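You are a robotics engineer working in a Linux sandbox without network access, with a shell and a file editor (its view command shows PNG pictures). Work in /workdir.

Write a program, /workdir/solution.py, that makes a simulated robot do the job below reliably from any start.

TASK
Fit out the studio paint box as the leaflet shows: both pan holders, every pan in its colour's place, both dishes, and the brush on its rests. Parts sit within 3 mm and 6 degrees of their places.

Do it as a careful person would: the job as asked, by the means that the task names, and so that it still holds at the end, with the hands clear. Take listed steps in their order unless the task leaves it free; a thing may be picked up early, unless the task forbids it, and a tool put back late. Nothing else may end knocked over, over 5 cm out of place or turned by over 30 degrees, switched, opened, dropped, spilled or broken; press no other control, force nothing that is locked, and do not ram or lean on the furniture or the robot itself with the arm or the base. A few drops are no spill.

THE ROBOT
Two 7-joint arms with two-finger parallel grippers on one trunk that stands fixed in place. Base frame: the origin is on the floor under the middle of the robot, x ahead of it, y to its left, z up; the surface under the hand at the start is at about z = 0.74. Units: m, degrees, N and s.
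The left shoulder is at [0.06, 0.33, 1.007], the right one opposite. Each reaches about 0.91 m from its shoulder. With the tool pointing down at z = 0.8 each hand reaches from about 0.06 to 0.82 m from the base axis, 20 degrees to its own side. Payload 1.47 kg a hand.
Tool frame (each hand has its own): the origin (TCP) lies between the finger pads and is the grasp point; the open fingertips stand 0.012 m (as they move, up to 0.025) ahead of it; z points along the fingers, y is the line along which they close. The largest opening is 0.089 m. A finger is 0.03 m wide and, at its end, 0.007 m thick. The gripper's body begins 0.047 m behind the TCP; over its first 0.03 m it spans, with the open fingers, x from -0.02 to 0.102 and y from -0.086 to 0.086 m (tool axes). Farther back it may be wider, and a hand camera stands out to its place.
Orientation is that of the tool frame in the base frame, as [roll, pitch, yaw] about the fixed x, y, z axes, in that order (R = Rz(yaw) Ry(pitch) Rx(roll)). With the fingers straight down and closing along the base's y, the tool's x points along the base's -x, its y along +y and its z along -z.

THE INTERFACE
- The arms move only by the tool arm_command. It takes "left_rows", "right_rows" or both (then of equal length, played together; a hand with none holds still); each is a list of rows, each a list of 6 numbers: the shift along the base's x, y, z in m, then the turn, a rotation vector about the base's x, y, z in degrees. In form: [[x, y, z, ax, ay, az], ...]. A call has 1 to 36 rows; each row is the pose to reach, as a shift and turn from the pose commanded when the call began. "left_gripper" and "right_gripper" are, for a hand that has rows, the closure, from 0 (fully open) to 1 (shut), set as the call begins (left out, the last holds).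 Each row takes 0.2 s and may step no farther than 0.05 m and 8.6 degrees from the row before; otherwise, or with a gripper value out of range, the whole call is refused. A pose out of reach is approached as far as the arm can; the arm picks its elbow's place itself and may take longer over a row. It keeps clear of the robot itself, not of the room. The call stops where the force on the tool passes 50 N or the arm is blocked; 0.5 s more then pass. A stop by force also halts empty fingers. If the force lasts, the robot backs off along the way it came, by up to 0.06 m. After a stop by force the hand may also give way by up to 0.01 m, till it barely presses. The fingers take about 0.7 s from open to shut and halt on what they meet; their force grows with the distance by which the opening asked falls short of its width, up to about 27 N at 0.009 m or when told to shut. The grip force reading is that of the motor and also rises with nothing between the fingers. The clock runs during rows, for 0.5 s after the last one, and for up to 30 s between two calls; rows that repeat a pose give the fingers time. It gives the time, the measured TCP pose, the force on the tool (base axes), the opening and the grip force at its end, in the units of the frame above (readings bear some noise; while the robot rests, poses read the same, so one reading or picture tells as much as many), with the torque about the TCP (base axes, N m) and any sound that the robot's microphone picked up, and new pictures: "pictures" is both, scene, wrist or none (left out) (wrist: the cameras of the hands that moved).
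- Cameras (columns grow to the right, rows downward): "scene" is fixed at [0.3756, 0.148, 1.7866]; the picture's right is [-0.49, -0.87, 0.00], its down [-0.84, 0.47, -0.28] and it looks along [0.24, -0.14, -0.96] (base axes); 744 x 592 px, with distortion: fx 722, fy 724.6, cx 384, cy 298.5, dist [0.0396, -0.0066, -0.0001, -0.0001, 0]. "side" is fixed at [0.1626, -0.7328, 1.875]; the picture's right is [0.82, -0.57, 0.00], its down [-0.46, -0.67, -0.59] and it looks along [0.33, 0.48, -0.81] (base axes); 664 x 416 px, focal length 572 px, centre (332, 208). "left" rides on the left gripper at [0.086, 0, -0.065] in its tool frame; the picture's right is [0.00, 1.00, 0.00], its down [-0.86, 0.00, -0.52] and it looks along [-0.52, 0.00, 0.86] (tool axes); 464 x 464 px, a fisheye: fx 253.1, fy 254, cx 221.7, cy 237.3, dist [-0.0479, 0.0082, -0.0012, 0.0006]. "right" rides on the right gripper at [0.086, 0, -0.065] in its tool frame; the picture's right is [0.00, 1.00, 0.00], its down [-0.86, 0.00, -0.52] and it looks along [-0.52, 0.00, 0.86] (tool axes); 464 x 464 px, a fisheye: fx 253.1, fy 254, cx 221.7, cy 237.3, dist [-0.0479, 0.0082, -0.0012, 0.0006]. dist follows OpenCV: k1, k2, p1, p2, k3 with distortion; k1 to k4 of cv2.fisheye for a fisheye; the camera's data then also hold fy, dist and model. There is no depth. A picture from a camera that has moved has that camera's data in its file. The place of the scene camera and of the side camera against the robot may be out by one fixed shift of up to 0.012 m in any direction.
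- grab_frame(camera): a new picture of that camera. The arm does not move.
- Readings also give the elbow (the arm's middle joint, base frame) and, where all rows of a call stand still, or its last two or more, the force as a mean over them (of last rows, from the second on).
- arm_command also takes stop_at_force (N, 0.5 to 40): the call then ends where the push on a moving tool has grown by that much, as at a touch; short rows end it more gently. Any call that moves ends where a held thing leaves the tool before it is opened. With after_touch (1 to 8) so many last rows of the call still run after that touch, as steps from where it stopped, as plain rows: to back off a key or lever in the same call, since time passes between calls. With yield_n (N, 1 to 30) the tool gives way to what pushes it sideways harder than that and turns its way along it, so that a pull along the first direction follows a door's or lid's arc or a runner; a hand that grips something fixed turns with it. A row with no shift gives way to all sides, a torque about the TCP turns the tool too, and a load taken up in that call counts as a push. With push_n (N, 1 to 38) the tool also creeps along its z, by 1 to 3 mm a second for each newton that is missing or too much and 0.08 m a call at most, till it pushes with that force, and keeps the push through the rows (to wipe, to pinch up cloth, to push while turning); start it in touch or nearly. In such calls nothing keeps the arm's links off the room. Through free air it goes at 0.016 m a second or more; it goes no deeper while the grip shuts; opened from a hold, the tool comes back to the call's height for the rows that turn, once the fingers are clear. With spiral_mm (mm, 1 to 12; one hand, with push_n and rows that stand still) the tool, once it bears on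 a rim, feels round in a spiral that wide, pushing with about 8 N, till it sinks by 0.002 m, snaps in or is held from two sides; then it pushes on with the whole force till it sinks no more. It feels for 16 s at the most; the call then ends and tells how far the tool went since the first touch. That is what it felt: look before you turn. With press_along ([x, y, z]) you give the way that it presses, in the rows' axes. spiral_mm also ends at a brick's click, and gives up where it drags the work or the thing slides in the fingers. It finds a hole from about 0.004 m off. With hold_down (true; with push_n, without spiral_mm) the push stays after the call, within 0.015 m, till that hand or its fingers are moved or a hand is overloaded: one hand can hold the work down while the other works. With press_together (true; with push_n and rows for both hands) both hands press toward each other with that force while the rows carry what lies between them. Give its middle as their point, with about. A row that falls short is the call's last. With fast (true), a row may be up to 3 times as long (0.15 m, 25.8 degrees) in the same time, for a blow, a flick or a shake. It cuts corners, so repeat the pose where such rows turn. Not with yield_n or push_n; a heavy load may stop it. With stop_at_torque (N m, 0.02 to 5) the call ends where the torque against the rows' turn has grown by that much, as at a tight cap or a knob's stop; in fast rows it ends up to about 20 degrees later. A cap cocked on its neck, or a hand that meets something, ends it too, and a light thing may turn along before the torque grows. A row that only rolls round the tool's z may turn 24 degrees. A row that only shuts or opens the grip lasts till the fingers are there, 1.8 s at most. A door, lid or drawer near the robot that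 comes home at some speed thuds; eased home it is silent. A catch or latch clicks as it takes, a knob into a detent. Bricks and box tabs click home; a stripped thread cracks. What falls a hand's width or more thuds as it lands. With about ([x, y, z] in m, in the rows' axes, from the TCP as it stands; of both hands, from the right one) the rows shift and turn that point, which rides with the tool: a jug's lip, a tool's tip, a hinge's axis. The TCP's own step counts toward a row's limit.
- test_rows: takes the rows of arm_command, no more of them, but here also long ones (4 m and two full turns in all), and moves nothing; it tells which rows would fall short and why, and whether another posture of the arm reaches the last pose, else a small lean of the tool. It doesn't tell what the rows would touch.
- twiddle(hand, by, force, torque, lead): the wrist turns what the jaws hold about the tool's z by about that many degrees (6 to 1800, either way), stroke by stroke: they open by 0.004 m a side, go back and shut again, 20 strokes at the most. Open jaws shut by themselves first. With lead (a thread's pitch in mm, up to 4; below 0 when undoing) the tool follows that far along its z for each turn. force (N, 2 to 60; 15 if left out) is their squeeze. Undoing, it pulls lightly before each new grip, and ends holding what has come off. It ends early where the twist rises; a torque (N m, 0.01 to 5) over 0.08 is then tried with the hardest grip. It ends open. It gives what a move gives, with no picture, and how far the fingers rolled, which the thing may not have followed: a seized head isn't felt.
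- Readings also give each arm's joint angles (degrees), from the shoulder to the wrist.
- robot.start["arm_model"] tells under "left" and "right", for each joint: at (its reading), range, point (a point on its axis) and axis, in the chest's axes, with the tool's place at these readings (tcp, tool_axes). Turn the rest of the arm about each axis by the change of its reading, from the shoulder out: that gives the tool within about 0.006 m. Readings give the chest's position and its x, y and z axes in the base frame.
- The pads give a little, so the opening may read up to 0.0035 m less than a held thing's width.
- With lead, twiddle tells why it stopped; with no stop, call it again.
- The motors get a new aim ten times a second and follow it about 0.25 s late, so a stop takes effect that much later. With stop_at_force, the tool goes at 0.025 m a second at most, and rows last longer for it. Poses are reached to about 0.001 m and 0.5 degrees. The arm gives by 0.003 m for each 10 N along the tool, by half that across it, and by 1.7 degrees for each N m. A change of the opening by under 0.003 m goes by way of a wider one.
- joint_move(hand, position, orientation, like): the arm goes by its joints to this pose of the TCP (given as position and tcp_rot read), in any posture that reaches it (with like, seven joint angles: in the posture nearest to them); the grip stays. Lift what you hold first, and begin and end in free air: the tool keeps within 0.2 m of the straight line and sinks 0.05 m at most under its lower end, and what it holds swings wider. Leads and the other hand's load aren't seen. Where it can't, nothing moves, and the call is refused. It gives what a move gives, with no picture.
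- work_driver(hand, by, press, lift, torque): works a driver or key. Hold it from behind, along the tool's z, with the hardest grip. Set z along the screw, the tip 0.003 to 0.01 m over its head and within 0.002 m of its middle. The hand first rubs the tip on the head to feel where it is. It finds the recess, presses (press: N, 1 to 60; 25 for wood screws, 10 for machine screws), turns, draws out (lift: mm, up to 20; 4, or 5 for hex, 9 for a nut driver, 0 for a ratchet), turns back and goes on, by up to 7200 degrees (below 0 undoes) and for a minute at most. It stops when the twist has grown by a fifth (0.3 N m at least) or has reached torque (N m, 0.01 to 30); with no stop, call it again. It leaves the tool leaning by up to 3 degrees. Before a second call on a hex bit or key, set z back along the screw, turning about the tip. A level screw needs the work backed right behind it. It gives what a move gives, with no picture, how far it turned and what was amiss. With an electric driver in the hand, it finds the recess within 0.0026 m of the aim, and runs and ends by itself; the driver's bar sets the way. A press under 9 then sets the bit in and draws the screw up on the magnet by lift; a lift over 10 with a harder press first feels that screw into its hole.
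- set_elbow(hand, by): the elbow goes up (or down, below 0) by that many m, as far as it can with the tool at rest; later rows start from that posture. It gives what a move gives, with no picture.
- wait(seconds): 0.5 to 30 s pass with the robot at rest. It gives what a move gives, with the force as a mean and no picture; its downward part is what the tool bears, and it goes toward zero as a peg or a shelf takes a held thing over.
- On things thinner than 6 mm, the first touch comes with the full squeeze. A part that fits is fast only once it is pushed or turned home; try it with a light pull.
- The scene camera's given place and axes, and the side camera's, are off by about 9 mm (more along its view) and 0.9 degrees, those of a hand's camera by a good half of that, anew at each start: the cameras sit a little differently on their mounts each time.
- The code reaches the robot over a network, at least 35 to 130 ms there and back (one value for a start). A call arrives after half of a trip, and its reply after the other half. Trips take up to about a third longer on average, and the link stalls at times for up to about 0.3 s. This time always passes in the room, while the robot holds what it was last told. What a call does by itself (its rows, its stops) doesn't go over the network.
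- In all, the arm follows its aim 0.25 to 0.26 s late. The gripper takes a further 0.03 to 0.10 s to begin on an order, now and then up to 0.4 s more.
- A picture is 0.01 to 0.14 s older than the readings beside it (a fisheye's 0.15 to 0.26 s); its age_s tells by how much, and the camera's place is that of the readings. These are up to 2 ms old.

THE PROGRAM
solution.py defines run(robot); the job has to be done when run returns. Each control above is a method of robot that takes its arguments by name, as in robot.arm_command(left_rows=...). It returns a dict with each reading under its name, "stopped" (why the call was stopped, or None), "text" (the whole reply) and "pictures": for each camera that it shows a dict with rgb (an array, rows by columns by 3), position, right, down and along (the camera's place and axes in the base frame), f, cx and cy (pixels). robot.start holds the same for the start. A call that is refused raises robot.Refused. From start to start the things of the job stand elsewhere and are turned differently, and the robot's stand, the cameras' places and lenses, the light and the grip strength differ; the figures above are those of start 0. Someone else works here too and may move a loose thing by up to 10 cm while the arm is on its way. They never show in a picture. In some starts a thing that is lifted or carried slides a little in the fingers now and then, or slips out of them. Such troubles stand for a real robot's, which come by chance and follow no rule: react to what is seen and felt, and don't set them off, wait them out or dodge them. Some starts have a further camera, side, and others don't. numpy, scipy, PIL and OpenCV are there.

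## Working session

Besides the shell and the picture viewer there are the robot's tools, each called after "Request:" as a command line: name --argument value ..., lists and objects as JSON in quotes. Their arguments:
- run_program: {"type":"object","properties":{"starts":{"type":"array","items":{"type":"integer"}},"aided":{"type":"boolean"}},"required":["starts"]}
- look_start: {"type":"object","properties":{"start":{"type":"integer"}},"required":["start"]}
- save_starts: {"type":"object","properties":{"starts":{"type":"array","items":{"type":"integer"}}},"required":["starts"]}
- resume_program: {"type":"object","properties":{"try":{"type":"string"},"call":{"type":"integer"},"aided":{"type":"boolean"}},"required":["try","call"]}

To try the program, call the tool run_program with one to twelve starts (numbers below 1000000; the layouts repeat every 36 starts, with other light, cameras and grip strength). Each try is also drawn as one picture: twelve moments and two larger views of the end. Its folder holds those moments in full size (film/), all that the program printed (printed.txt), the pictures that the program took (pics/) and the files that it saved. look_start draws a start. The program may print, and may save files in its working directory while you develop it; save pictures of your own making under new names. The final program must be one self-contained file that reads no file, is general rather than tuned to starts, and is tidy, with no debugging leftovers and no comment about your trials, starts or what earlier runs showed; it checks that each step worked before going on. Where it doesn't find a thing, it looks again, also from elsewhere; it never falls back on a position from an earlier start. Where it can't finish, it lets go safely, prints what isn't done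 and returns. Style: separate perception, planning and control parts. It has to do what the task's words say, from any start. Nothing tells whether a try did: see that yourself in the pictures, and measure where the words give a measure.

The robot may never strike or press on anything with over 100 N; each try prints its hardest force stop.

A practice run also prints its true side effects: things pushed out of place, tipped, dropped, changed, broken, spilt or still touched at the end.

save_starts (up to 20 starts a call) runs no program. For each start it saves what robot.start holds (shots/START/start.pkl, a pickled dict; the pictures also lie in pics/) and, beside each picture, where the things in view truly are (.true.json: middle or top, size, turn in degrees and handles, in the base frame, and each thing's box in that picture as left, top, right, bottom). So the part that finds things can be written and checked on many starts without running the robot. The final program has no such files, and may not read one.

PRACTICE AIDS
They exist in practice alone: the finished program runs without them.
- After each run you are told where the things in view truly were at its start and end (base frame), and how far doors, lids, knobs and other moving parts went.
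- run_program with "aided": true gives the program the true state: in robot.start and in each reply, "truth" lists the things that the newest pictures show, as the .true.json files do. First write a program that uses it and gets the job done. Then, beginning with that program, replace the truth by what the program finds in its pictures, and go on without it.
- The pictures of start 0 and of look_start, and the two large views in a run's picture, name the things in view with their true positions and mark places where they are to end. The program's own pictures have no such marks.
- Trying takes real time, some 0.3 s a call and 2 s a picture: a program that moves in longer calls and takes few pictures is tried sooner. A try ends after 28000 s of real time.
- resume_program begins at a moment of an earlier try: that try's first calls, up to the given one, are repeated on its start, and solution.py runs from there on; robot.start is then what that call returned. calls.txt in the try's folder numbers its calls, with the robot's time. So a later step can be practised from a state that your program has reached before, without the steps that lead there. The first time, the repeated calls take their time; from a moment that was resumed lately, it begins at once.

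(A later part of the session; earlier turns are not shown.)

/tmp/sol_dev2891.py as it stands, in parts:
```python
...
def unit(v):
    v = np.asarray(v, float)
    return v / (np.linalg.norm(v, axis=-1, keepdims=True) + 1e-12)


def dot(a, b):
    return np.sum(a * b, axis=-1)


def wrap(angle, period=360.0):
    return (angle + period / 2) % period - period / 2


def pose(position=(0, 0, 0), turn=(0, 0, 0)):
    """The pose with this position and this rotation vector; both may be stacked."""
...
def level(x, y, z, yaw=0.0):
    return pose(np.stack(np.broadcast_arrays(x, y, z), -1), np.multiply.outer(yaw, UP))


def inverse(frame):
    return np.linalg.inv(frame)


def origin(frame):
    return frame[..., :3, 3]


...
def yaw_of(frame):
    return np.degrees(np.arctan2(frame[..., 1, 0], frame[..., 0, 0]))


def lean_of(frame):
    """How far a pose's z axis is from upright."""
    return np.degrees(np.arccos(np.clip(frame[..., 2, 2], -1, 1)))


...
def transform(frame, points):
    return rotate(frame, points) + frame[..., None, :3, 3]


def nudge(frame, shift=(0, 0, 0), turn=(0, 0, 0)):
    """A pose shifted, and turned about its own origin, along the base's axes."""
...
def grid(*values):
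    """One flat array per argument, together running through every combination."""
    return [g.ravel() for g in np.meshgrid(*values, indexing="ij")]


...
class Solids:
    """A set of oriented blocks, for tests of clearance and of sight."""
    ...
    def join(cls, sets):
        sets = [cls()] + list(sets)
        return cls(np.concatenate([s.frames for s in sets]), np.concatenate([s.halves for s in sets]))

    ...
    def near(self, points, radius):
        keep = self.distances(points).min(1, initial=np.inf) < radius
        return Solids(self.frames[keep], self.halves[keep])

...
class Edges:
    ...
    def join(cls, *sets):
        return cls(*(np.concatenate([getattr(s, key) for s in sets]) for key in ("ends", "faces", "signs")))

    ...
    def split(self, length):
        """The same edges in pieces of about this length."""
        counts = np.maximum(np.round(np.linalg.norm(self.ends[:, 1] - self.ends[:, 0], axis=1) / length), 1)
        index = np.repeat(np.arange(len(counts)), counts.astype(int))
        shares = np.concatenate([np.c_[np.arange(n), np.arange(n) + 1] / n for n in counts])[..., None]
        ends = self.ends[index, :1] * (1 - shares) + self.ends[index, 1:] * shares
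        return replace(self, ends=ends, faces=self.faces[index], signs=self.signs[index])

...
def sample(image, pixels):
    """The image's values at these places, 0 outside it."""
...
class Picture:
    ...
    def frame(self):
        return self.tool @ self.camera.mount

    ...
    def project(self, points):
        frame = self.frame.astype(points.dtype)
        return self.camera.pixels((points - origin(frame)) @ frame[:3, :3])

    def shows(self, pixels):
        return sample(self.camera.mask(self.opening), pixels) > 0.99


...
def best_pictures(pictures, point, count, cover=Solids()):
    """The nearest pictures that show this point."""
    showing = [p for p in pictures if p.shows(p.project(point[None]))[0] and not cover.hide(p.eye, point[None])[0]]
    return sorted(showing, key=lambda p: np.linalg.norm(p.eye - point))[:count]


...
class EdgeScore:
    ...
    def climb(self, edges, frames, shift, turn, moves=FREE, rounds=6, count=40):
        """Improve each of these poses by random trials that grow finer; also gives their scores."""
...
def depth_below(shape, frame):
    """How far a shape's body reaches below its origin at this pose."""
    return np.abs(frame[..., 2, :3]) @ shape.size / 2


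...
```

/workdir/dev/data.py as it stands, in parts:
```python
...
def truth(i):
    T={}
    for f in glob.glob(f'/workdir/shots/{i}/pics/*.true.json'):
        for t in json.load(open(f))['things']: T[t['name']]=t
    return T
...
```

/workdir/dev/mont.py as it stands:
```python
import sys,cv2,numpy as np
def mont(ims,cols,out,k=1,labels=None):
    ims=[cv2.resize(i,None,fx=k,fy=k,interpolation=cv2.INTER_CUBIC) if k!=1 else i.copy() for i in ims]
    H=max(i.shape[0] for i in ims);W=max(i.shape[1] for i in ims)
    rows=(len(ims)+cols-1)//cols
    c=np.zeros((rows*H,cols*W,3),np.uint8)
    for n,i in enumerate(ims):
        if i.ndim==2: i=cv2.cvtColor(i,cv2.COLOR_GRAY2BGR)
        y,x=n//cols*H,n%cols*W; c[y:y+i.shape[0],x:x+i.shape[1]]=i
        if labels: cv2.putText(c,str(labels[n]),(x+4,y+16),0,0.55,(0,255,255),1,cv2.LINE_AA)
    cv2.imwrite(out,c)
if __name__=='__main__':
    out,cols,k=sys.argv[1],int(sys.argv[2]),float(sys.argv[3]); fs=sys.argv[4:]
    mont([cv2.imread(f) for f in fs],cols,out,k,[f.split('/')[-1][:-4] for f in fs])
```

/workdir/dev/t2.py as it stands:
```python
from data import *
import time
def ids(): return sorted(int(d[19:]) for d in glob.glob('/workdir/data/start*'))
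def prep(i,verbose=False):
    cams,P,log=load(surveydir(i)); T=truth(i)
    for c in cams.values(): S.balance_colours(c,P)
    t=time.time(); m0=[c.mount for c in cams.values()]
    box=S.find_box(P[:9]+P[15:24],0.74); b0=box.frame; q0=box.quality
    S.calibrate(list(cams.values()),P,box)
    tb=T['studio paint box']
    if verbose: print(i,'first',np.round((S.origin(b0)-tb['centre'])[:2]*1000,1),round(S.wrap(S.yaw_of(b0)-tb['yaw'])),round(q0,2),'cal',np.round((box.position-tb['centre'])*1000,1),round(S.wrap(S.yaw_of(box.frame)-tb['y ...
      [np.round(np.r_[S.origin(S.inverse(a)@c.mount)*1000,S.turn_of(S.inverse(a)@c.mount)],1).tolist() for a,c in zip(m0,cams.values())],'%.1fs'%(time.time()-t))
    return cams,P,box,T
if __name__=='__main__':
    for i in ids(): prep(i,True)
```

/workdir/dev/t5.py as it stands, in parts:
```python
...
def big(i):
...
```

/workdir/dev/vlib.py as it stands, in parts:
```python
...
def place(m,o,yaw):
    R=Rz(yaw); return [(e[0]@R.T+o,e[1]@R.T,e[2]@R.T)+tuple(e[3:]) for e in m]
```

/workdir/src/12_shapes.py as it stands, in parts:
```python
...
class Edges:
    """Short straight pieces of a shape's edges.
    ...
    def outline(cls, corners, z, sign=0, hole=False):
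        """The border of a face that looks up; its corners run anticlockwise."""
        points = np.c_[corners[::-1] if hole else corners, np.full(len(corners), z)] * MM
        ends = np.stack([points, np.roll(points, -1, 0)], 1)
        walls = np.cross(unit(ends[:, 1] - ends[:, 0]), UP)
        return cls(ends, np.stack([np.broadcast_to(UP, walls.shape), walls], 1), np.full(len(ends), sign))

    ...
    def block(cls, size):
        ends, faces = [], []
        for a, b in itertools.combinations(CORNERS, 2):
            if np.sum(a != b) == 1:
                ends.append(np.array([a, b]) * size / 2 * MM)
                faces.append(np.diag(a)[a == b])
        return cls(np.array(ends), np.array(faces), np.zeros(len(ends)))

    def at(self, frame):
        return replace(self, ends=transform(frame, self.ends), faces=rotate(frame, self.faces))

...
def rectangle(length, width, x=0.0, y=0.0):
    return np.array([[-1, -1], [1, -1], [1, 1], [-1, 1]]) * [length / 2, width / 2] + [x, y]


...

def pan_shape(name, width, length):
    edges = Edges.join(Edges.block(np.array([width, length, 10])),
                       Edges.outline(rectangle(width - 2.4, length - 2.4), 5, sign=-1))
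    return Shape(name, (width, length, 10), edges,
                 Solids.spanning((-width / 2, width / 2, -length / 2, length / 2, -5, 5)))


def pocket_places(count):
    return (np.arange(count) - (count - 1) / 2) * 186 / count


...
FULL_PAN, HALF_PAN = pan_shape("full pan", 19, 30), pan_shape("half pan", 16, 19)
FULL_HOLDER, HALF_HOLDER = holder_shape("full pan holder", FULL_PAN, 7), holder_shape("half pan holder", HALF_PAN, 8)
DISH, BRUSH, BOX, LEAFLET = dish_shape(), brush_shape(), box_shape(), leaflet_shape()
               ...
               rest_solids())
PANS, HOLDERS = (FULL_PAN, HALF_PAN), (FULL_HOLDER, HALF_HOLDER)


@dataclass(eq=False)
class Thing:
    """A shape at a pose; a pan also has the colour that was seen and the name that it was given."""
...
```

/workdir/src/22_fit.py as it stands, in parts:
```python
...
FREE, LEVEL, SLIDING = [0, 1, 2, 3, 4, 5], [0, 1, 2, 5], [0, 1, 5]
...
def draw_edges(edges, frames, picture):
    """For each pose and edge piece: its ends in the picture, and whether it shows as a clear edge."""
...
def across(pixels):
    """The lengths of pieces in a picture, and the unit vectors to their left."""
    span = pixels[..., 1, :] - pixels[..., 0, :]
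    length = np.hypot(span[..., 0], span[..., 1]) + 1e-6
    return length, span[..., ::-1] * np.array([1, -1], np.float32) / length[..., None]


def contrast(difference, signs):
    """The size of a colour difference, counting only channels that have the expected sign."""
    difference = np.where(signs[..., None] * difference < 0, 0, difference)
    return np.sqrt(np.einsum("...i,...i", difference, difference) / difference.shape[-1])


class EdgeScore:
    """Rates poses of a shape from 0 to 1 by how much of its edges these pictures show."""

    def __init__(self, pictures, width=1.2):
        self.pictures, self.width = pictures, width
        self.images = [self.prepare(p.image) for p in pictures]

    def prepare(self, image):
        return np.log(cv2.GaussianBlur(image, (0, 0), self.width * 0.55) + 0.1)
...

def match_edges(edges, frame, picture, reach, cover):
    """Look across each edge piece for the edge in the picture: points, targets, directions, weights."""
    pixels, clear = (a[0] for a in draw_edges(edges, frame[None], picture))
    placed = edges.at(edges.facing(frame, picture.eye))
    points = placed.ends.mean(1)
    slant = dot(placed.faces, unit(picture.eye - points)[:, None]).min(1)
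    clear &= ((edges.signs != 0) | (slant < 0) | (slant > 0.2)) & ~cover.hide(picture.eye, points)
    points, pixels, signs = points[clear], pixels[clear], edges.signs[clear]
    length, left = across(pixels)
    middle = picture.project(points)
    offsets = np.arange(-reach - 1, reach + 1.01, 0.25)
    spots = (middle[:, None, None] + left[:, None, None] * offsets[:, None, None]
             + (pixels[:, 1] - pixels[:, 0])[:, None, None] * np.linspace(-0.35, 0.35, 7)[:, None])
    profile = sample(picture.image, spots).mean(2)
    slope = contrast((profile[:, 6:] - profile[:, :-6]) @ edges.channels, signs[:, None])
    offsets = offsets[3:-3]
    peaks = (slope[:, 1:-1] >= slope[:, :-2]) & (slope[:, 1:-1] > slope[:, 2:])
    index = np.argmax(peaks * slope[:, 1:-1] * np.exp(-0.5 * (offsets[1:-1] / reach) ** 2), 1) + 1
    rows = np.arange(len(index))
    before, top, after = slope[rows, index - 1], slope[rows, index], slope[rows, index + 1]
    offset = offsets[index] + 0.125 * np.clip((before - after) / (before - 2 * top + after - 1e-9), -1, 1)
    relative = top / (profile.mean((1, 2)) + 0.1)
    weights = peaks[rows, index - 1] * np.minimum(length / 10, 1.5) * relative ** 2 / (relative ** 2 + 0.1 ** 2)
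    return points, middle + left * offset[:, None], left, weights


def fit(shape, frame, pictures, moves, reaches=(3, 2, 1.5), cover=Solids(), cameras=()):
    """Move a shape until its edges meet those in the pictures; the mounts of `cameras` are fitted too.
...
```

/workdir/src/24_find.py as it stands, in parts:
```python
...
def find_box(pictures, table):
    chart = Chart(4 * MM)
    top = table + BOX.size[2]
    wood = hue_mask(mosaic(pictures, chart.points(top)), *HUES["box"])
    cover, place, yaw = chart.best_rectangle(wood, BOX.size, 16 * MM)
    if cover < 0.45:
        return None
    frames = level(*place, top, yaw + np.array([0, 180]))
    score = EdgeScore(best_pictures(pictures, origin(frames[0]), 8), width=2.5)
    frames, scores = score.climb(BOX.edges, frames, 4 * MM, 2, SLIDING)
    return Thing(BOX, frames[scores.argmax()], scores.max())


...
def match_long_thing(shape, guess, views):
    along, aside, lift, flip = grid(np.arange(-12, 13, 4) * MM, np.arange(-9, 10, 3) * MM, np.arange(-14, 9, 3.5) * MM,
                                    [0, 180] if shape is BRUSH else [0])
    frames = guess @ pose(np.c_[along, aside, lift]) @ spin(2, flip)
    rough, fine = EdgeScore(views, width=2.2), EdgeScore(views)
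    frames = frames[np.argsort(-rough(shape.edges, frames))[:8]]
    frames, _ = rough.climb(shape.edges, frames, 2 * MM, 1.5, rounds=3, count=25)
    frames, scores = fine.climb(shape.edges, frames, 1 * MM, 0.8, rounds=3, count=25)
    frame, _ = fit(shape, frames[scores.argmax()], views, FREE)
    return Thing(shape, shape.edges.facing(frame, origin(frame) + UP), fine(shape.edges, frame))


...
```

```bash
cd /workdir/dev && cat > t8.py <<'E'
from t6 import *
MM=1e-3
class Ring(S.EdgeScore):
    def __init__(s,pictures,width):
        s.pictures,s.width=pictures,width; s.images=[cv2.GaussianBlur(p.image,(0,0),width*.3) for p in pictures]
    def __call__(s,face,frames):
        flat=frames.reshape(-1,4,4).astype(np.float32); pts=face.points(s.width)
        world=S.transform(flat,pts); total=0; weight=.3
        for p,im in zip(s.pictures,s.images):
            px=p.project(world); c=S.sample(im,px); d=c[:,1:]-c[:,:1]
            a=np.sqrt(np.einsum('...i,...i',d,d)/3).reshape(len(flat),3,-1)
            step=np.maximum(np.maximum(a[:,1],a[:,2])-a[:,0]*K,0)
            r=(step/(step+SAT)).mean(1)*(1+SAT*2)
            if not face.paint:
                m=c[:,0]; r=r*np.clip(1.5-np.ptp(m/[1,1,1.08],axis=1)/m.mean(1)*5,0,1)*np.clip((m.mean(1)/c[:,-a.shape[2]:].mean((1,2))-.95)*5,0,1)
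            w=np.clip(S.dot(S.unit(p.eye-S.origin(flat)),flat[:,:3,2])*2-.5,0,1)*p.shows(px[:,0])
            total=total+w*r; weight=weight+w
        return (total/weight).reshape(frames.shape[:-2])
K=float(os.environ.get('K',1.5)); SAT=float(os.environ.get('SAT',.3)); W=float(os.environ.get('W',1.7))
class Face:
    def __init__(s,shape,name,turn):
        lie=S.pose(turn=turn); d=S.depth_below(shape,lie); s.shape,s.name,s.paint=shape,name,name=='up'
        s.size=(np.abs(lie[:3,:3])@shape.size)[:2]; s.to_pan=S.pose([0,0,-d])@lie; s.height=2*d
    def points(s,w):
        t=np.array([-.85,-.3,.3,.85]); o=np.ones(4); along=np.r_[np.c_[t,0*o],np.c_[t,0*o],np.c_[0*o,t],np.c_[0*o,t]]; out=np.r_[np.c_[0*o,o],np.c_[0*o,-o],np.c_[o,0*o],np.c_[-o,0*o]]
        ins=[-1.3-w,-.5,w] if s.paint else [-w,w,w]
        inner=s.size/2+ins[0]*MM
        p=np.concatenate([[[0,0]]]+[along*inner+out*(s.size/2+i*MM) for i in ins]); return np.c_[p,0*p[:,0]].astype(np.float32)
F=[Face(sh,n,t) for sh in S.PANS for n,t in (('up',(0,0,0)),('side',(0,90,0)),('end',(90,0,0)))]
def floor_at(sc,xy):
    s=S.Solids.join([t.solids for t in sc.mats+[sc.box]]); z=np.full(len(xy),sc.table)
    for fr,h in zip(s.frames,s.halves):
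        l=S.transform(S.inverse(fr),np.c_[xy,0*xy[:,0]]); z=np.where((np.abs(l[:,:2])<h[:2]+.001).all(1),np.maximum(z,fr[2,3]+h[2]),z)
    return z
def match(place,P,sc,cover):
    views=S.best_pictures(P,place,5,cover.near(place,.15))
    rough,fine=Ring(views[:3],2.8),Ring(views,W); res=[]
    x,y,yaw=S.grid(np.arange(-9,10,3)*MM+place[0],np.arange(-9,10,3)*MM+place[1],np.arange(0,180,15)); z=floor_at(sc,np.c_[x,y])
    for f in F:
        fr=S.level(x,y,z+f.height+DZ,yaw); s=rough(f,fr); fr=fr[np.argsort(-s)[:4]]
        fr,s=fine.climb(f,fr,1.2*MM,5,S.SLIDING,rounds=4,count=20)
        k=s.argmax(); lv=(s[k],fr[k]); g=fr[[k]]
        if f.paint:
            G=np.concatenate([S.level(x,y,sc.table+S.depth_below(f.shape,S.pose(turn=t)),yaw)@S.pose(turn=t)@S.inverse(f.to_pan) for t in ((25,0,0),(-25,0,0),(0,35,0),(0,-35,0))])
            g=np.concatenate([g,G[np.argsort(-rough(f,G))[:3]]])
        fr,s=fine.climb(f,g,1.2*MM,8,S.FREE,rounds=8,count=40); k=s.argmax()
        res.append(NS(f=f,level=lv[0],lf=lv[1]@f.to_pan,free=s[k],ff=fr[k]@f.to_pan))
    return res
DZ=float(os.environ.get('DZ',0))*MM
if __name__=='__main__':
  good=[]; t=time.time()
  for i in [int(a) for a in sys.argv[1:]] or ids():
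    P,sc,T=big(i)
    cover=S.Solids.join([t.solids for t in [sc.box,sc.leaflet]+sc.holders])
    for n,tr in T.items():
        if not n.endswith('pan'): continue
        c=np.array(tr['centre']); r=match(c+[.004,-.003,.004],P,sc,cover)
        a=sorted(r,key=lambda r:-r.level); b=sorted(r,key=lambda r:-r.free)
        e=(S.origin(a[0].lf)-c)*1000+[0,0,1]; dy=S.wrap(S.yaw_of(a[0].lf)-tr['yaw'],180)
        if a[0].f.shape.name in n and np.abs(e).max()<1.5 and abs(S.lean_of(a[0].lf)-tr['tilt'])<5 and (abs(dy)<4 or tr['tilt']>80):
            good.append((a[0].level,a[0].level-a[1].level,b[0].free-a[0].level,*((S.origin(b[0].ff)-c)*1000))); continue
        print(i,'%-10s'%n[:10],'%3d'%tr['tilt'],'L',a[0].f.shape.name[0],a[0].f.name,'%.2f/%.2f'%(a[0].level,a[1].level),np.round(e).astype(int),round(dy),
          'F',b[0].f.shape.name[0],b[0].f.name,'%.2f/%.2f'%(b[0].free,b[1].free),np.round((S.origin(b[0].ff)-c)*1000+[0,0,1]).astype(int),round(S.lean_of(b[0].ff)))
  print(len(good),'score/margin/freegain/xyz pct 0,5,50,95,100\n',np.round(np.percentile(good,[0,5,50,95,100],axis=0).T,2).tolist(),'%.1fs'%(time.time()-t))
E
export OMP_NUM_THREADS=1; (python t8.py 0 3 7 9 > /tmp/a.txt & K=2.5 python t8.py 0 3 7 9 > /tmp/b.txt; wait); cat /tmp/a.txt /tmp/b.txt
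```

```text
7 purple ful  21 L h up 0.52/0.49 [-3  6 -5] 1 F f up 0.73/0.61 [-1  0  1] 26
9 pink full   35 L h up 0.44/0.38 [-7  1 -7] 88 F f up 0.60/0.48 [0 0 1] 39
50 score/margin/freegain/xyz pct 0,5,50,95,100
 [[0.47, 0.52, 0.7, 0.87, 1.06], [nan, nan, nan, nan, nan], [-0.0, 0.0, 0.02, 0.07, 0.08], [-1.36, -1.01, 0.03, 0.99, 3.65], [-1.34, -0.78, 0.19, 2.04, 4.87], [-1.75, -1.39, -0.6, 1.44, 7.12]] 19.7s
0 yellow ful   0 L h up 0.55/0.51 [-3 -2  0] -5 F f up 0.64/0.56 [-1  1  0] 16
0 orange ful   0 L h up 0.54/0.52 [-2 -3  0] -2 F f up 0.60/0.55 [ 1 -1  0] 14
3 red full p   0 L h up 0.60/0.54 [-1  4  0] -3 F h up 0.68/0.65 [ 3 -2  5] 19
7 purple ful  21 L h up 0.48/0.43 [-3  4 -5] -7 F f up 0.67/0.58 [0 0 1] 29
9 pink full   35 L h up 0.36/0.26 [-6  1 -7] 89 F f up 0.52/0.43 [ 0 -1  1] 40
47 score/margin/freegain/xyz pct 0,5,50,95,100
 [[0.31, 0.35, 0.61, 0.83, 1.04], [nan, nan, nan, nan, nan], [-0.0, 0.0, 0.03, 0.15, 0.16], [-2.28, -1.3, 0.01, 2.38, 3.66], [-1.05, -0.73, 0.12, 2.97, 3.62], [-3.75, -1.69, -0.64, 3.28, 4.35]] 20.0s/workdir/dev/t8.py:15: RuntimeWarning: invalid value encountered in divide
  m=c[:,0]; r=r*np.clip(1.5-np.ptp(m/[1,1,1.08],axis=1)/m.mean(1)*5,0,1)*np.clip((m.mean(1)/c[:,-a.shape[2]:].mean((1,2))-.95)*5,0,1)
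/workdir/dev/t8.py:15: RuntimeWarning: invalid value encountered in divide
  m=c[:,0]; r=r*np.clip(1.5-np.ptp(m/[1,1,1.08],axis=1)/m.mean(1)*5,0,1)*np.clip((m.mean(1)/c[:,-a.shape[2]:].mean((1,2))-.95)*5,0,1)
```

```bash
cd /workdir/dev && sed -i 's#/m.mean(1)\*5,0,1)#/(m.mean(1)+.01)*5,0,1)#; s#/c\[:,-a.shape\[2\]:\].mean((1,2))-.95#/(c[:,-a.shape[2]:].mean((1,2))+.01)-.95#' t8.py && export OMP_NUM_THREADS=1; (K=1.0 W=1.4 python t8.py > /tmp/a.txt & K=1.3 W=1.7 python t8.py > /tmp/b.txt; wait); cat /tmp/a.txt /tmp/b.txt
```

```text
7 purple ful  21 L h up 0.54/0.52 [-3  5 -5] 2 F f up 0.77/0.63 [-1  0  1] 25
8 purple ful  22 L h up 0.53/0.52 [ 3  8 -6] -90 F f up 0.71/0.60 [0 0 1] 27
9 pink full   35 L h up 0.49/0.48 [-6  1 -7] -90 F f up 0.63/0.52 [0 0 0] 40
11 blue full   20 L f up 0.58/0.57 [ 1  1 -4] 2 F f up 0.73/0.58 [0 1 1] 22
11 green full  32 L h up 0.61/0.57 [ 1 -4 -7] -4 F f up 0.81/0.64 [0 0 1] 40
14 gold half    0 L h up 0.65/0.32 [0 1 0] 5 F h up 0.66/0.33 [0 1 0] 3
19 pink full    0 L f up 0.60/0.57 [-2  0  0] 0 F f up 0.61/0.58 [-1  1  1] 8
21 blue full   23 L f up 0.51/0.51 [ 2 -1 -6] -7 F f up 0.70/0.59 [-1  0  0] 27
22 gold half   36 L h side 0.46/0.43 [-5  1 -1] -88 F h end 0.67/0.67 [-1  0 -2] 58
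26 pink full   36 L h up 0.46/0.45 [-3  4 -8] -1 F f up 0.67/0.52 [ 1 -1  0] 39
26 purple ful  21 L h up 0.46/0.45 [ 3  6 -5] -5 F f up 0.69/0.55 [1 0 1] 31
26 green half   0 L h up 0.55/0.31 [ 0 -1  0] 6 F h up 0.62/0.37 [ 0  2 -1] 25
183 score/margin/freegain/xyz pct 0,5,50,95,100
 [[0.5, 0.57, 0.71, 0.89, 1.06], [0.03, 0.11, 0.2, 0.37, 0.44], [-0.0, 0.0, 0.02, 0.06, 0.16], [-2.01, -0.91, -0.04, 1.04, 2.35], [-1.71, -0.78, 0.23, 1.93, 5.63], [-3.24, -1.5, -0.33, 0.36, 4.19]] 94.4s
6 purple ful   0 L h up 0.58/0.57 [3 1 0] 0 F h up 0.63/0.60 [4 1 0] 16
6 gold half    0 L h up 0.47/0.23 [1 0 0] 5 F h up 0.51/0.30 [-1  1  1] 19
7 purple ful  21 L h up 0.54/0.51 [-3  5 -5] 1 F f up 0.74/0.62 [0 0 0] 25
8 purple ful  22 L h up 0.52/0.49 [ 3  8 -6] -90 F f up 0.68/0.59 [0 0 1] 26
9 pink full   35 L h up 0.46/0.43 [-7  1 -7] 79 F f up 0.63/0.49 [1 0 1] 38
11 blue full   20 L f up 0.56/0.55 [ 1  1 -4] 1 F f up 0.73/0.58 [0 1 1] 22
11 green full  32 L h up 0.60/0.56 [ 2 -6 -7] -72 F f up 0.79/0.63 [0 0 1] 40
19 pink full    0 L h up 0.58/0.56 [-7  1  0] -90 F h up 0.59/0.56 [-7  1  0] 3
21 blue full   23 L h up 0.54/0.48 [-1 -5 -6] -2 F f up 0.69/0.58 [-1  0  0] 27
22 gold half   36 L h side 0.42/0.39 [-7  2 -1] -82 F h end 0.66/0.64 [-1  0 -2] 58
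22 blue half    0 L h up 0.67/0.42 [0 1 0] 4 F h up 0.74/0.50 [ 1  6 -1] 46
26 pink full   36 L h up 0.46/0.41 [-3  4 -8] -2 F f up 0.67/0.54 [ 1 -1  0] 39
26 purple ful  21 L h up 0.44/0.42 [ 4  6 -5] -75 F f up 0.68/0.52 [0 0 1] 30
26 green half   0 L h up 0.51/0.25 [0 0 0] 6 F h up 0.58/0.34 [ 0  1 -2] 23
181 score/margin/freegain/xyz pct 0,5,50,95,100
 [[0.47, 0.54, 0.7, 0.9, 1.06], [0.01, 0.08, 0.2, 0.4, 0.52], [-0.0, 0.0, 0.02, 0.07, 0.18], [-2.36, -1.0, -0.05, 0.84, 3.66], [-2.4, -0.9, 0.2, 2.0, 5.06], [-2.55, -1.33, -0.29, 0.45, 6.32]] 91.2s
```

```bash
cd /workdir/dev
python - <<'E'
from data import *
import collections
C=collections.Counter(); odd=[]
for i in range(36):
    T=truth(i)
    for n,t in T.items():
        if n.endswith('pan'):
            k=(round(t['foot_top_z'][0]*1000),'lvl' if t['tilt']<3 else 'side' if t['tilt']>85 else 'lean',n.split()[1]); C[k]+=1
            if k[1]!='lvl': odd.append((i,n.split()[0][:4]+n.split()[1][0],t['tilt'],round((t['foot_top_z'][1]-t['foot_top_z'][0])*1000)))
        elif 'holder' not in n and 'box' not in n: C[n]+=1
print(C); print(odd)
print([(i,round(truth(i)['half pan holder']['centre'][0]*1000),round(truth(i)['half pan holder']['centre'][1]*1000),truth(i)['half pan holder']['yaw']) for i in range(36)])
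E
```

```text
Counter({(740, 'lvl', 'full'): 177, (740, 'lvl', 'half'): 126, (749, 'lvl', 'half'): 83, (749, 'lvl', 'full'): 53, (739, 'lean', 'full'): 12, (740, 'side', 'full'): 8, (740, 'side', 'half'): 5, (739, 'lean', 'half'): 3, (740, 'lean', 'full'): 1})
[(0, 'tealh', 90, 19), (3, 'oranf', 90, 19), (4, 'goldh', 90, 16), (7, 'purpf', 21, 22), (8, 'purpf', 22, 23), (8, 'greef', 90, 19), (9, 'pinkf', 35, 26), (9, 'tealh', 90, 19), (10, 'redf', 37, 20), (11, 'bluef', 20, 19), (11, 'greef', 32, 26), (15, 'tealh', 41, 24), (16, 'yellf', 90, 19), (16, 'purpf', 90, 19), (17, 'pinkf', 29, 26), (17, 'creah', 41, 24), (20, 'greef', 37, 27), (21, 'bluef', 23, 23), (21, 'greef', 90, 19), (22, 'yellf', 90, 19), (22, 'goldh', 36, 19), (24, 'pinkf', 31, 27), (24, 'greeh', 90, 16), (26, 'pinkf', 36, 27), (26, 'purpf', 21, 22), (29, 'redf', 90, 19), (32, 'pinkf', 90, 19), (33, 'creah', 90, 16), (34, 'greef', 26, 25)]
[(0, 790, 212, -90.0), (1, 740, 312, -90.0), (2, 740, 162, -90.0), (3, 740, 262, -90.0), (4, 790, 212, -90.0), (5, 740, 262, -90.0), (6, 740, 262, -90.0), (7, 790, 312, -90.0), (8, 740, 362, -90.0), (9, 743, 212, -91.0), (10, 740, 162, -90.0), (11, 790, 212, -90.0), (12, 740, 262, -90.0), (13, 790, 212, -90.0), (14, 790, 212, -90.0), (15, 740, 212, -90.0), (16, 790, 162, -90.0), (17, 740, 312, -90.0), (18, 790, 262, -90.0), (19, 740, 362, -90.0), (20, 740, 362, -90.0), (21, 740, 262, -90.0), (22, 740, 262, -90.0), (23, 743, 179, -87.0), (24, 740, 162, -90.0), (25, 740, 262, -90.0), (26, 740, 212, -90.0), (27, 740, 262, -90.0), (28, 740, 262, -90.0), (29, 740, 212, -90.0), (30, 740, 312, -90.0), (31, 740, 262, -90.0), (32, 740, 162, -90.0), (33, 742, 250, -91.0), (34, 790, 162, -90.0), (35, 740, 262, -90.0)]
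```

```bash
cd /workdir && python - <<'E'
s=open('src/22_fit.py').read()
a=s.index('class EdgeScore:'); b=s.index('def match_edges(')
new='''class Score:
    """Rates poses of a model by how well these pictures show it; `width` is the slack in pixels."""

    def __init__(self, pictures, width=1.3):
        self.pictures, self.width = pictures, width
        self.images = [self.prepare(p.image) for p in pictures]

    def best(self, model, frames, count):
        return frames[np.argsort(-self(model, frames))[:count]]

    def climb(self, model, frames, shift, turn, moves=FREE, rounds=6, count=40):
        """Improve each of these poses by random trials that grow finer; gives the best and its score."""
        random = np.random.default_rng(0)
        spread = np.isin(np.arange(6), moves) * np.repeat([shift, turn], 3)
        rows = np.arange(len(frames))
        for done in range(rounds):
            steps = random.normal(size=(len(frames), count, 6)) * spread * 0.3 ** (done / (rounds - 1))
            steps[:, 0] = 0
            trials = nudge(frames[:, None], steps[..., :3], steps[..., 3:])
            scores = self(model, trials)
            best = np.take_along_axis(steps, np.argsort(-scores, 1)[:, :4, None], 1).mean(1)
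            trials[:, 0] = nudge(frames, best[:, :3], best[:, 3:])
            scores[:, 0] = self(model, trials[:, 0])
            frames, values = trials[rows, scores.argmax(1)], scores.max(1)
        order = np.argsort(-values)
        return frames[order], values[order]


class EdgeScore(Score):
    """The share of a shape's edges that lie on edges in the pictures."""

    FIRM = 0.12

    def prepare(self, image):
        return np.log(cv2.GaussianBlur(image, (0, 0), self.width * 0.55) + 0.1)

    def __call__(self, edges, frames):
        flat = frames.reshape(-1, 4, 4)
        found, sought = np.zeros(len(flat)), np.full(len(flat), 10.0)
        for picture, image in zip(self.pictures, self.images):
            pixels, clear = draw_edges(edges, flat, picture)
            pose_index, piece = np.nonzero(clear)
            pixels = pixels[clear]
            length, left = across(pixels)
            difference = 0
            for share in (0.2, 0.5, 0.8):
                spot = pixels[:, 0] * share + pixels[:, 1] * (1 - share)
                difference += sample(image, spot + self.width * left) - sample(image, spot - self.width * left)
            strength = contrast(difference @ edges.channels / 3, edges.signs[piece].astype(np.float32)) ** 1.5
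            found += np.bincount(pose_index, length * strength / (strength + self.FIRM ** 1.5), len(flat))
            sought += np.bincount(pose_index, length, len(flat))
        return (found / sought).reshape(frames.shape[:-2])


class FaceScore(Score):
    """How well a pan's face has the colour of its middle right up to its border, and no farther."""

    def prepare(self, image):
        return cv2.GaussianBlur(image, (0, 0), self.width * 0.3)

    def __call__(self, face, frames):
        flat = (frames @ face.frame).reshape(-1, 4, 4).astype(np.float32)
        total, weight = np.zeros(len(flat)), 0.3
        for picture, image in zip(self.pictures, self.images):
            pixel = np.linalg.norm(picture.eye - origin(flat[0])) / picture.camera.focal[0]
            pixels = picture.project(transform(flat, face.probes(self.width * pixel)))
            colours = sample(image, pixels)
            apart = colours[:, 1:] - colours[:, :1]
            apart = np.sqrt(np.einsum("...i,...i", apart, apart) / 3).reshape(len(flat), 3, -1)
            step = np.maximum(np.maximum(apart[:, 1], apart[:, 2]) - apart[:, 0], 0)
            rating = 1.6 * np.mean(step / (step + 0.3), 1)
            if not face.painted:
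                lighter = colours[:, 0].mean(1) / (colours[:, -apart.shape[2]:].mean((1, 2)) + 0.01)
                rating *= np.clip(1.5 - 5 * saturation(colours[:, 0]), 0, 1) * np.clip(5 * (lighter - 0.95), 0, 1)
            facing = dot(unit(picture.eye - origin(flat)), flat[:, :3, 2])
            share = np.clip(2 * facing - 0.5, 0, 1) * picture.shows(pixels[:, 0])
            total, weight = total + share * rating, weight + share
        return (total / weight).reshape(frames.shape[:-2])


def saturation(colours):
    """How far colours are from the white of the pans."""
    return np.ptp(colours / np.float32([1, 1, 1.08]), axis=-1) / (colours.mean(-1) + 0.02)


'''
s=s[:a]+new+s[b:]
s=s.replace("Improve each of these poses by random trials that grow finer; gives the best and its score.","Improve each of these poses by random trials that grow finer; gives them and their scores, best first.")
open('src/22_fit.py','w').write(s)

s=open('src/12_shapes.py').read()
s=s.replace('''def pan_shape(name, width, length):
    edges = Edges.join(Edges.block(np.array([width, length, 10])),
                       Edges.outline(rectangle(width - 2.4, length - 2.4), 5, sign=-1))
''','''class Face:
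    """The face of a pan that looks up when the pan is turned by `lie`."""

    RIM = 1.3 * MM

    def __init__(self, shape, lie):
        self.shape, self.lie, self.painted = shape, pose(turn=lie), not any(lie)
        self.size = np.abs(self.lie[:3, :3]) @ shape.size
        self.frame = inverse(self.lie) @ pose([0, 0, self.size[2] / 2])

    def probes(self, slack):
        """Its middle, then three rings of points: inside its border, on its rim and outside it."""
        along, side = grid([-0.85, -0.3, 0.3, 0.85], [-1, 1])
        lengthwise = np.r_[np.c_[along, 0 * side], np.c_[0 * side, along]]
        outward = np.r_[np.c_[0 * along, side], np.c_[side, 0 * along]]
        steps = (-self.RIM - slack, -0.4 * self.RIM, slack) if self.painted else (-slack, slack, slack)
        half = self.size[:2] / 2
        points = np.concatenate([[[0, 0]]] + [lengthwise * (half + steps[0]) + outward * (half + s) for s in steps])
        return np.c_[points, np.zeros(len(points))].astype(np.float32)

    @property
    def edges(self):
        length, width = self.size[:2] / MM
        outlines = [Edges.outline(rectangle(length, width), 0, sign=1)]
        if self.painted:
            outlines.append(Edges.outline(rectangle(length - 2 * self.RIM / MM, width - 2 * self.RIM / MM), 0, sign=-1))
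        return Edges.join(*outlines).at(self.frame)


def pan_shape(name, width, length):
    edges = Edges.block(np.array([width, length, 10]))
''')
s=s.replace('''PANS, HOLDERS = (FULL_PAN, HALF_PAN), (FULL_HOLDER, HALF_HOLDER)
''','''PANS, HOLDERS = (FULL_PAN, HALF_PAN), (FULL_HOLDER, HALF_HOLDER)
FACES = [Face(shape, lie) for shape in PANS for lie in ((0, 0, 0), (0, 90, 0), (90, 0, 0))]
''')
open('src/12_shapes.py','w').write(s)

s=open('src/24_find.py').read()
s=s.replace("return Thing(BOX, frames[scores.argmax()], scores.max())","return Thing(BOX, frames[0], scores[0])")
s=s.replace("frames = frames[np.argsort(-rough(shape.edges, frames))[:8]]\n    frames, _ = rough.climb(shape.edges, frames, 2","frames, _ = rough.climb(shape.edges, rough.best(shape.edges, frames, 8), 2")
s=s.replace("frames, scores = fine.climb(shape.edges, frames, 1 * MM, 0.8, rounds=3, count=25)\n    frame, _ = fit(shape, frames[scores.argmax()], views, FREE)","frames, _ = fine.climb(shape.edges, frames, 1 * MM, 0.8, rounds=3, count=25)\n    frame, _ = fit(shape, frames[0], views, FREE)")
open('src/24_find.py','w').write(s)
E
cat > dev/t10.py <<'E'
from t5 import *
np.set_printoptions(linewidth=200,precision=2,suppress=True)
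rows={}; leaf=[]
for i in ids():
    P,sc,T=big(i); cover=S.Solids.join([t.solids for t in [sc.box,sc.leaflet]+sc.holders])
    for n,tr in T.items():
        if not n.endswith('pan'): continue
        c=np.array(tr['centre'])+[0,0,.004]
        if tr['tilt']>60: continue
        V=S.best_pictures(P,c,6,cover); col=np.array([S.sample(cv2.GaussianBlur(p.image,(0,0),1.5),p.project(c[None]))[0] for p in V])
        rows.setdefault(n,[]).append(col)
    fr=sc.leaflet.frame@S.LEAFLET_SLOPE
    pts=np.array([[125.7+.592*x,70.8+.592*y,0] for y,n in ((56,7),(5,8)) for x in S.pocket_places(n)])*1e-3
    W=S.transform(fr,pts)
    leaf.append([np.median([S.sample(p.image,p.project(w[None]))[0] for p in S.best_pictures(P,w,3)],0) for w in W])
pickle.dump((rows,leaf),open('/tmp/cols.pkl','wb'))
for n,l in rows.items():
    m=np.array([np.median(c,0) for c in l]); ch=m/m.sum(1,keepdims=True)
    print('%-16s'%n,len(l),m.mean(0),'L',np.percentile(m.mean(1),[0,100]),'chroma sd',ch.std(0)*100)
leaf=np.array(leaf)
for k in range(15):
    m=leaf[:,k]; ch=m/m.sum(1,keepdims=True); print(k,m.mean(0),'L',np.percentile(m.mean(1),[0,100]),ch.std(0)*100)
E
cd dev; python t10.py
```

```text
yellow full pan  13 [1.28 1.14 0.25] L [0.84 1.  ] chroma sd [1.52 1.03 2.42]
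orange full pan  13 [1.21 0.67 0.28] L [0.59 0.79] chroma sd [2.88 1.06 2.01]
red full pan     14 [1.05 0.29 0.32] L [0.47 0.6 ] chroma sd [2.79 1.37 1.43]
pink full pan    15 [1.18 0.61 0.95] L [0.82 1.  ] chroma sd [1.   0.9  0.44]
purple full pan  14 [0.54 0.34 0.82] L [0.52 0.64] chroma sd [0.37 0.89 1.03]
blue full pan    15 [0.31 0.46 1.05] L [0.55 0.67] chroma sd [1.98 1.18 3.1 ]
green full pan   13 [0.3  0.77 0.42] L [0.45 0.54] chroma sd [1.17 1.84 0.81]
cream half pan   15 [1.21 1.17 0.97] L [0.93 1.22] chroma sd [0.57 0.17 0.61]
gold half pan    14 [1.   0.78 0.36] L [0.62 0.78] chroma sd [1.71 0.87 2.45]
brown half pan   15 [0.62 0.38 0.31] L [0.38 0.53] chroma sd [2.84 0.61 2.28]
green half pan   15 [0.87 1.04 0.44] L [0.71 0.88] chroma sd [1.08 1.58 2.62]
blue half pan    15 [0.63 0.97 1.29] L [0.86 1.04] chroma sd [1.03 0.3  1.11]
teal half pan    13 [0.28 0.83 0.88] L [0.59 0.73] chroma sd [2.6  1.27 1.34]
grey half pan    1 [0.66 0.69 0.79] L [0.72 0.72] chroma sd [0. 0. 0.]
0 [1.01 0.85 0.2 ] L [0.62 0.73] [0.18 0.18 0.31]
1 [1.   0.48 0.24] L [0.52 0.6 ] [0.65 0.19 0.55]
2 [0.81 0.24 0.25] L [0.41 0.46] [0.47 0.28 0.25]
3 [0.94 0.42 0.67] L [0.6  0.73] [0.27 0.14 0.2 ]
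4 [0.4  0.27 0.59] L [0.36 0.45] [0.18 0.21 0.26]
5 [0.23 0.32 0.75] L [0.38 0.48] [0.21 0.14 0.27]
6 [0.23 0.55 0.3 ] L [0.32 0.39] [0.33 0.43 0.29]
7 [1.01 0.95 0.73] L [0.84 1.02] [0.43 0.21 0.62]
8 [0.78 0.57 0.27] L [0.5  0.62] [1.15 0.37 1.47]
9 [0.45 0.29 0.26] L [0.31 0.38] [0.82 0.27 0.62]
10 [0.63 0.78 0.28] L [0.53 0.59] [0.45 0.82 1.25]
11 [0.22 0.6  0.62] L [0.43 0.51] [0.63 0.35 0.3 ]
12 [0.45 0.75 1.  ] L [0.67 0.77] [0.29 0.16 0.31]
13 [0.5  0.52 0.56] L [0.48 0.56] [0.13 0.09 0.11]
14 [0.23 0.23 0.25] L [0.21 0.25] [0.31 0.2  0.35]
```

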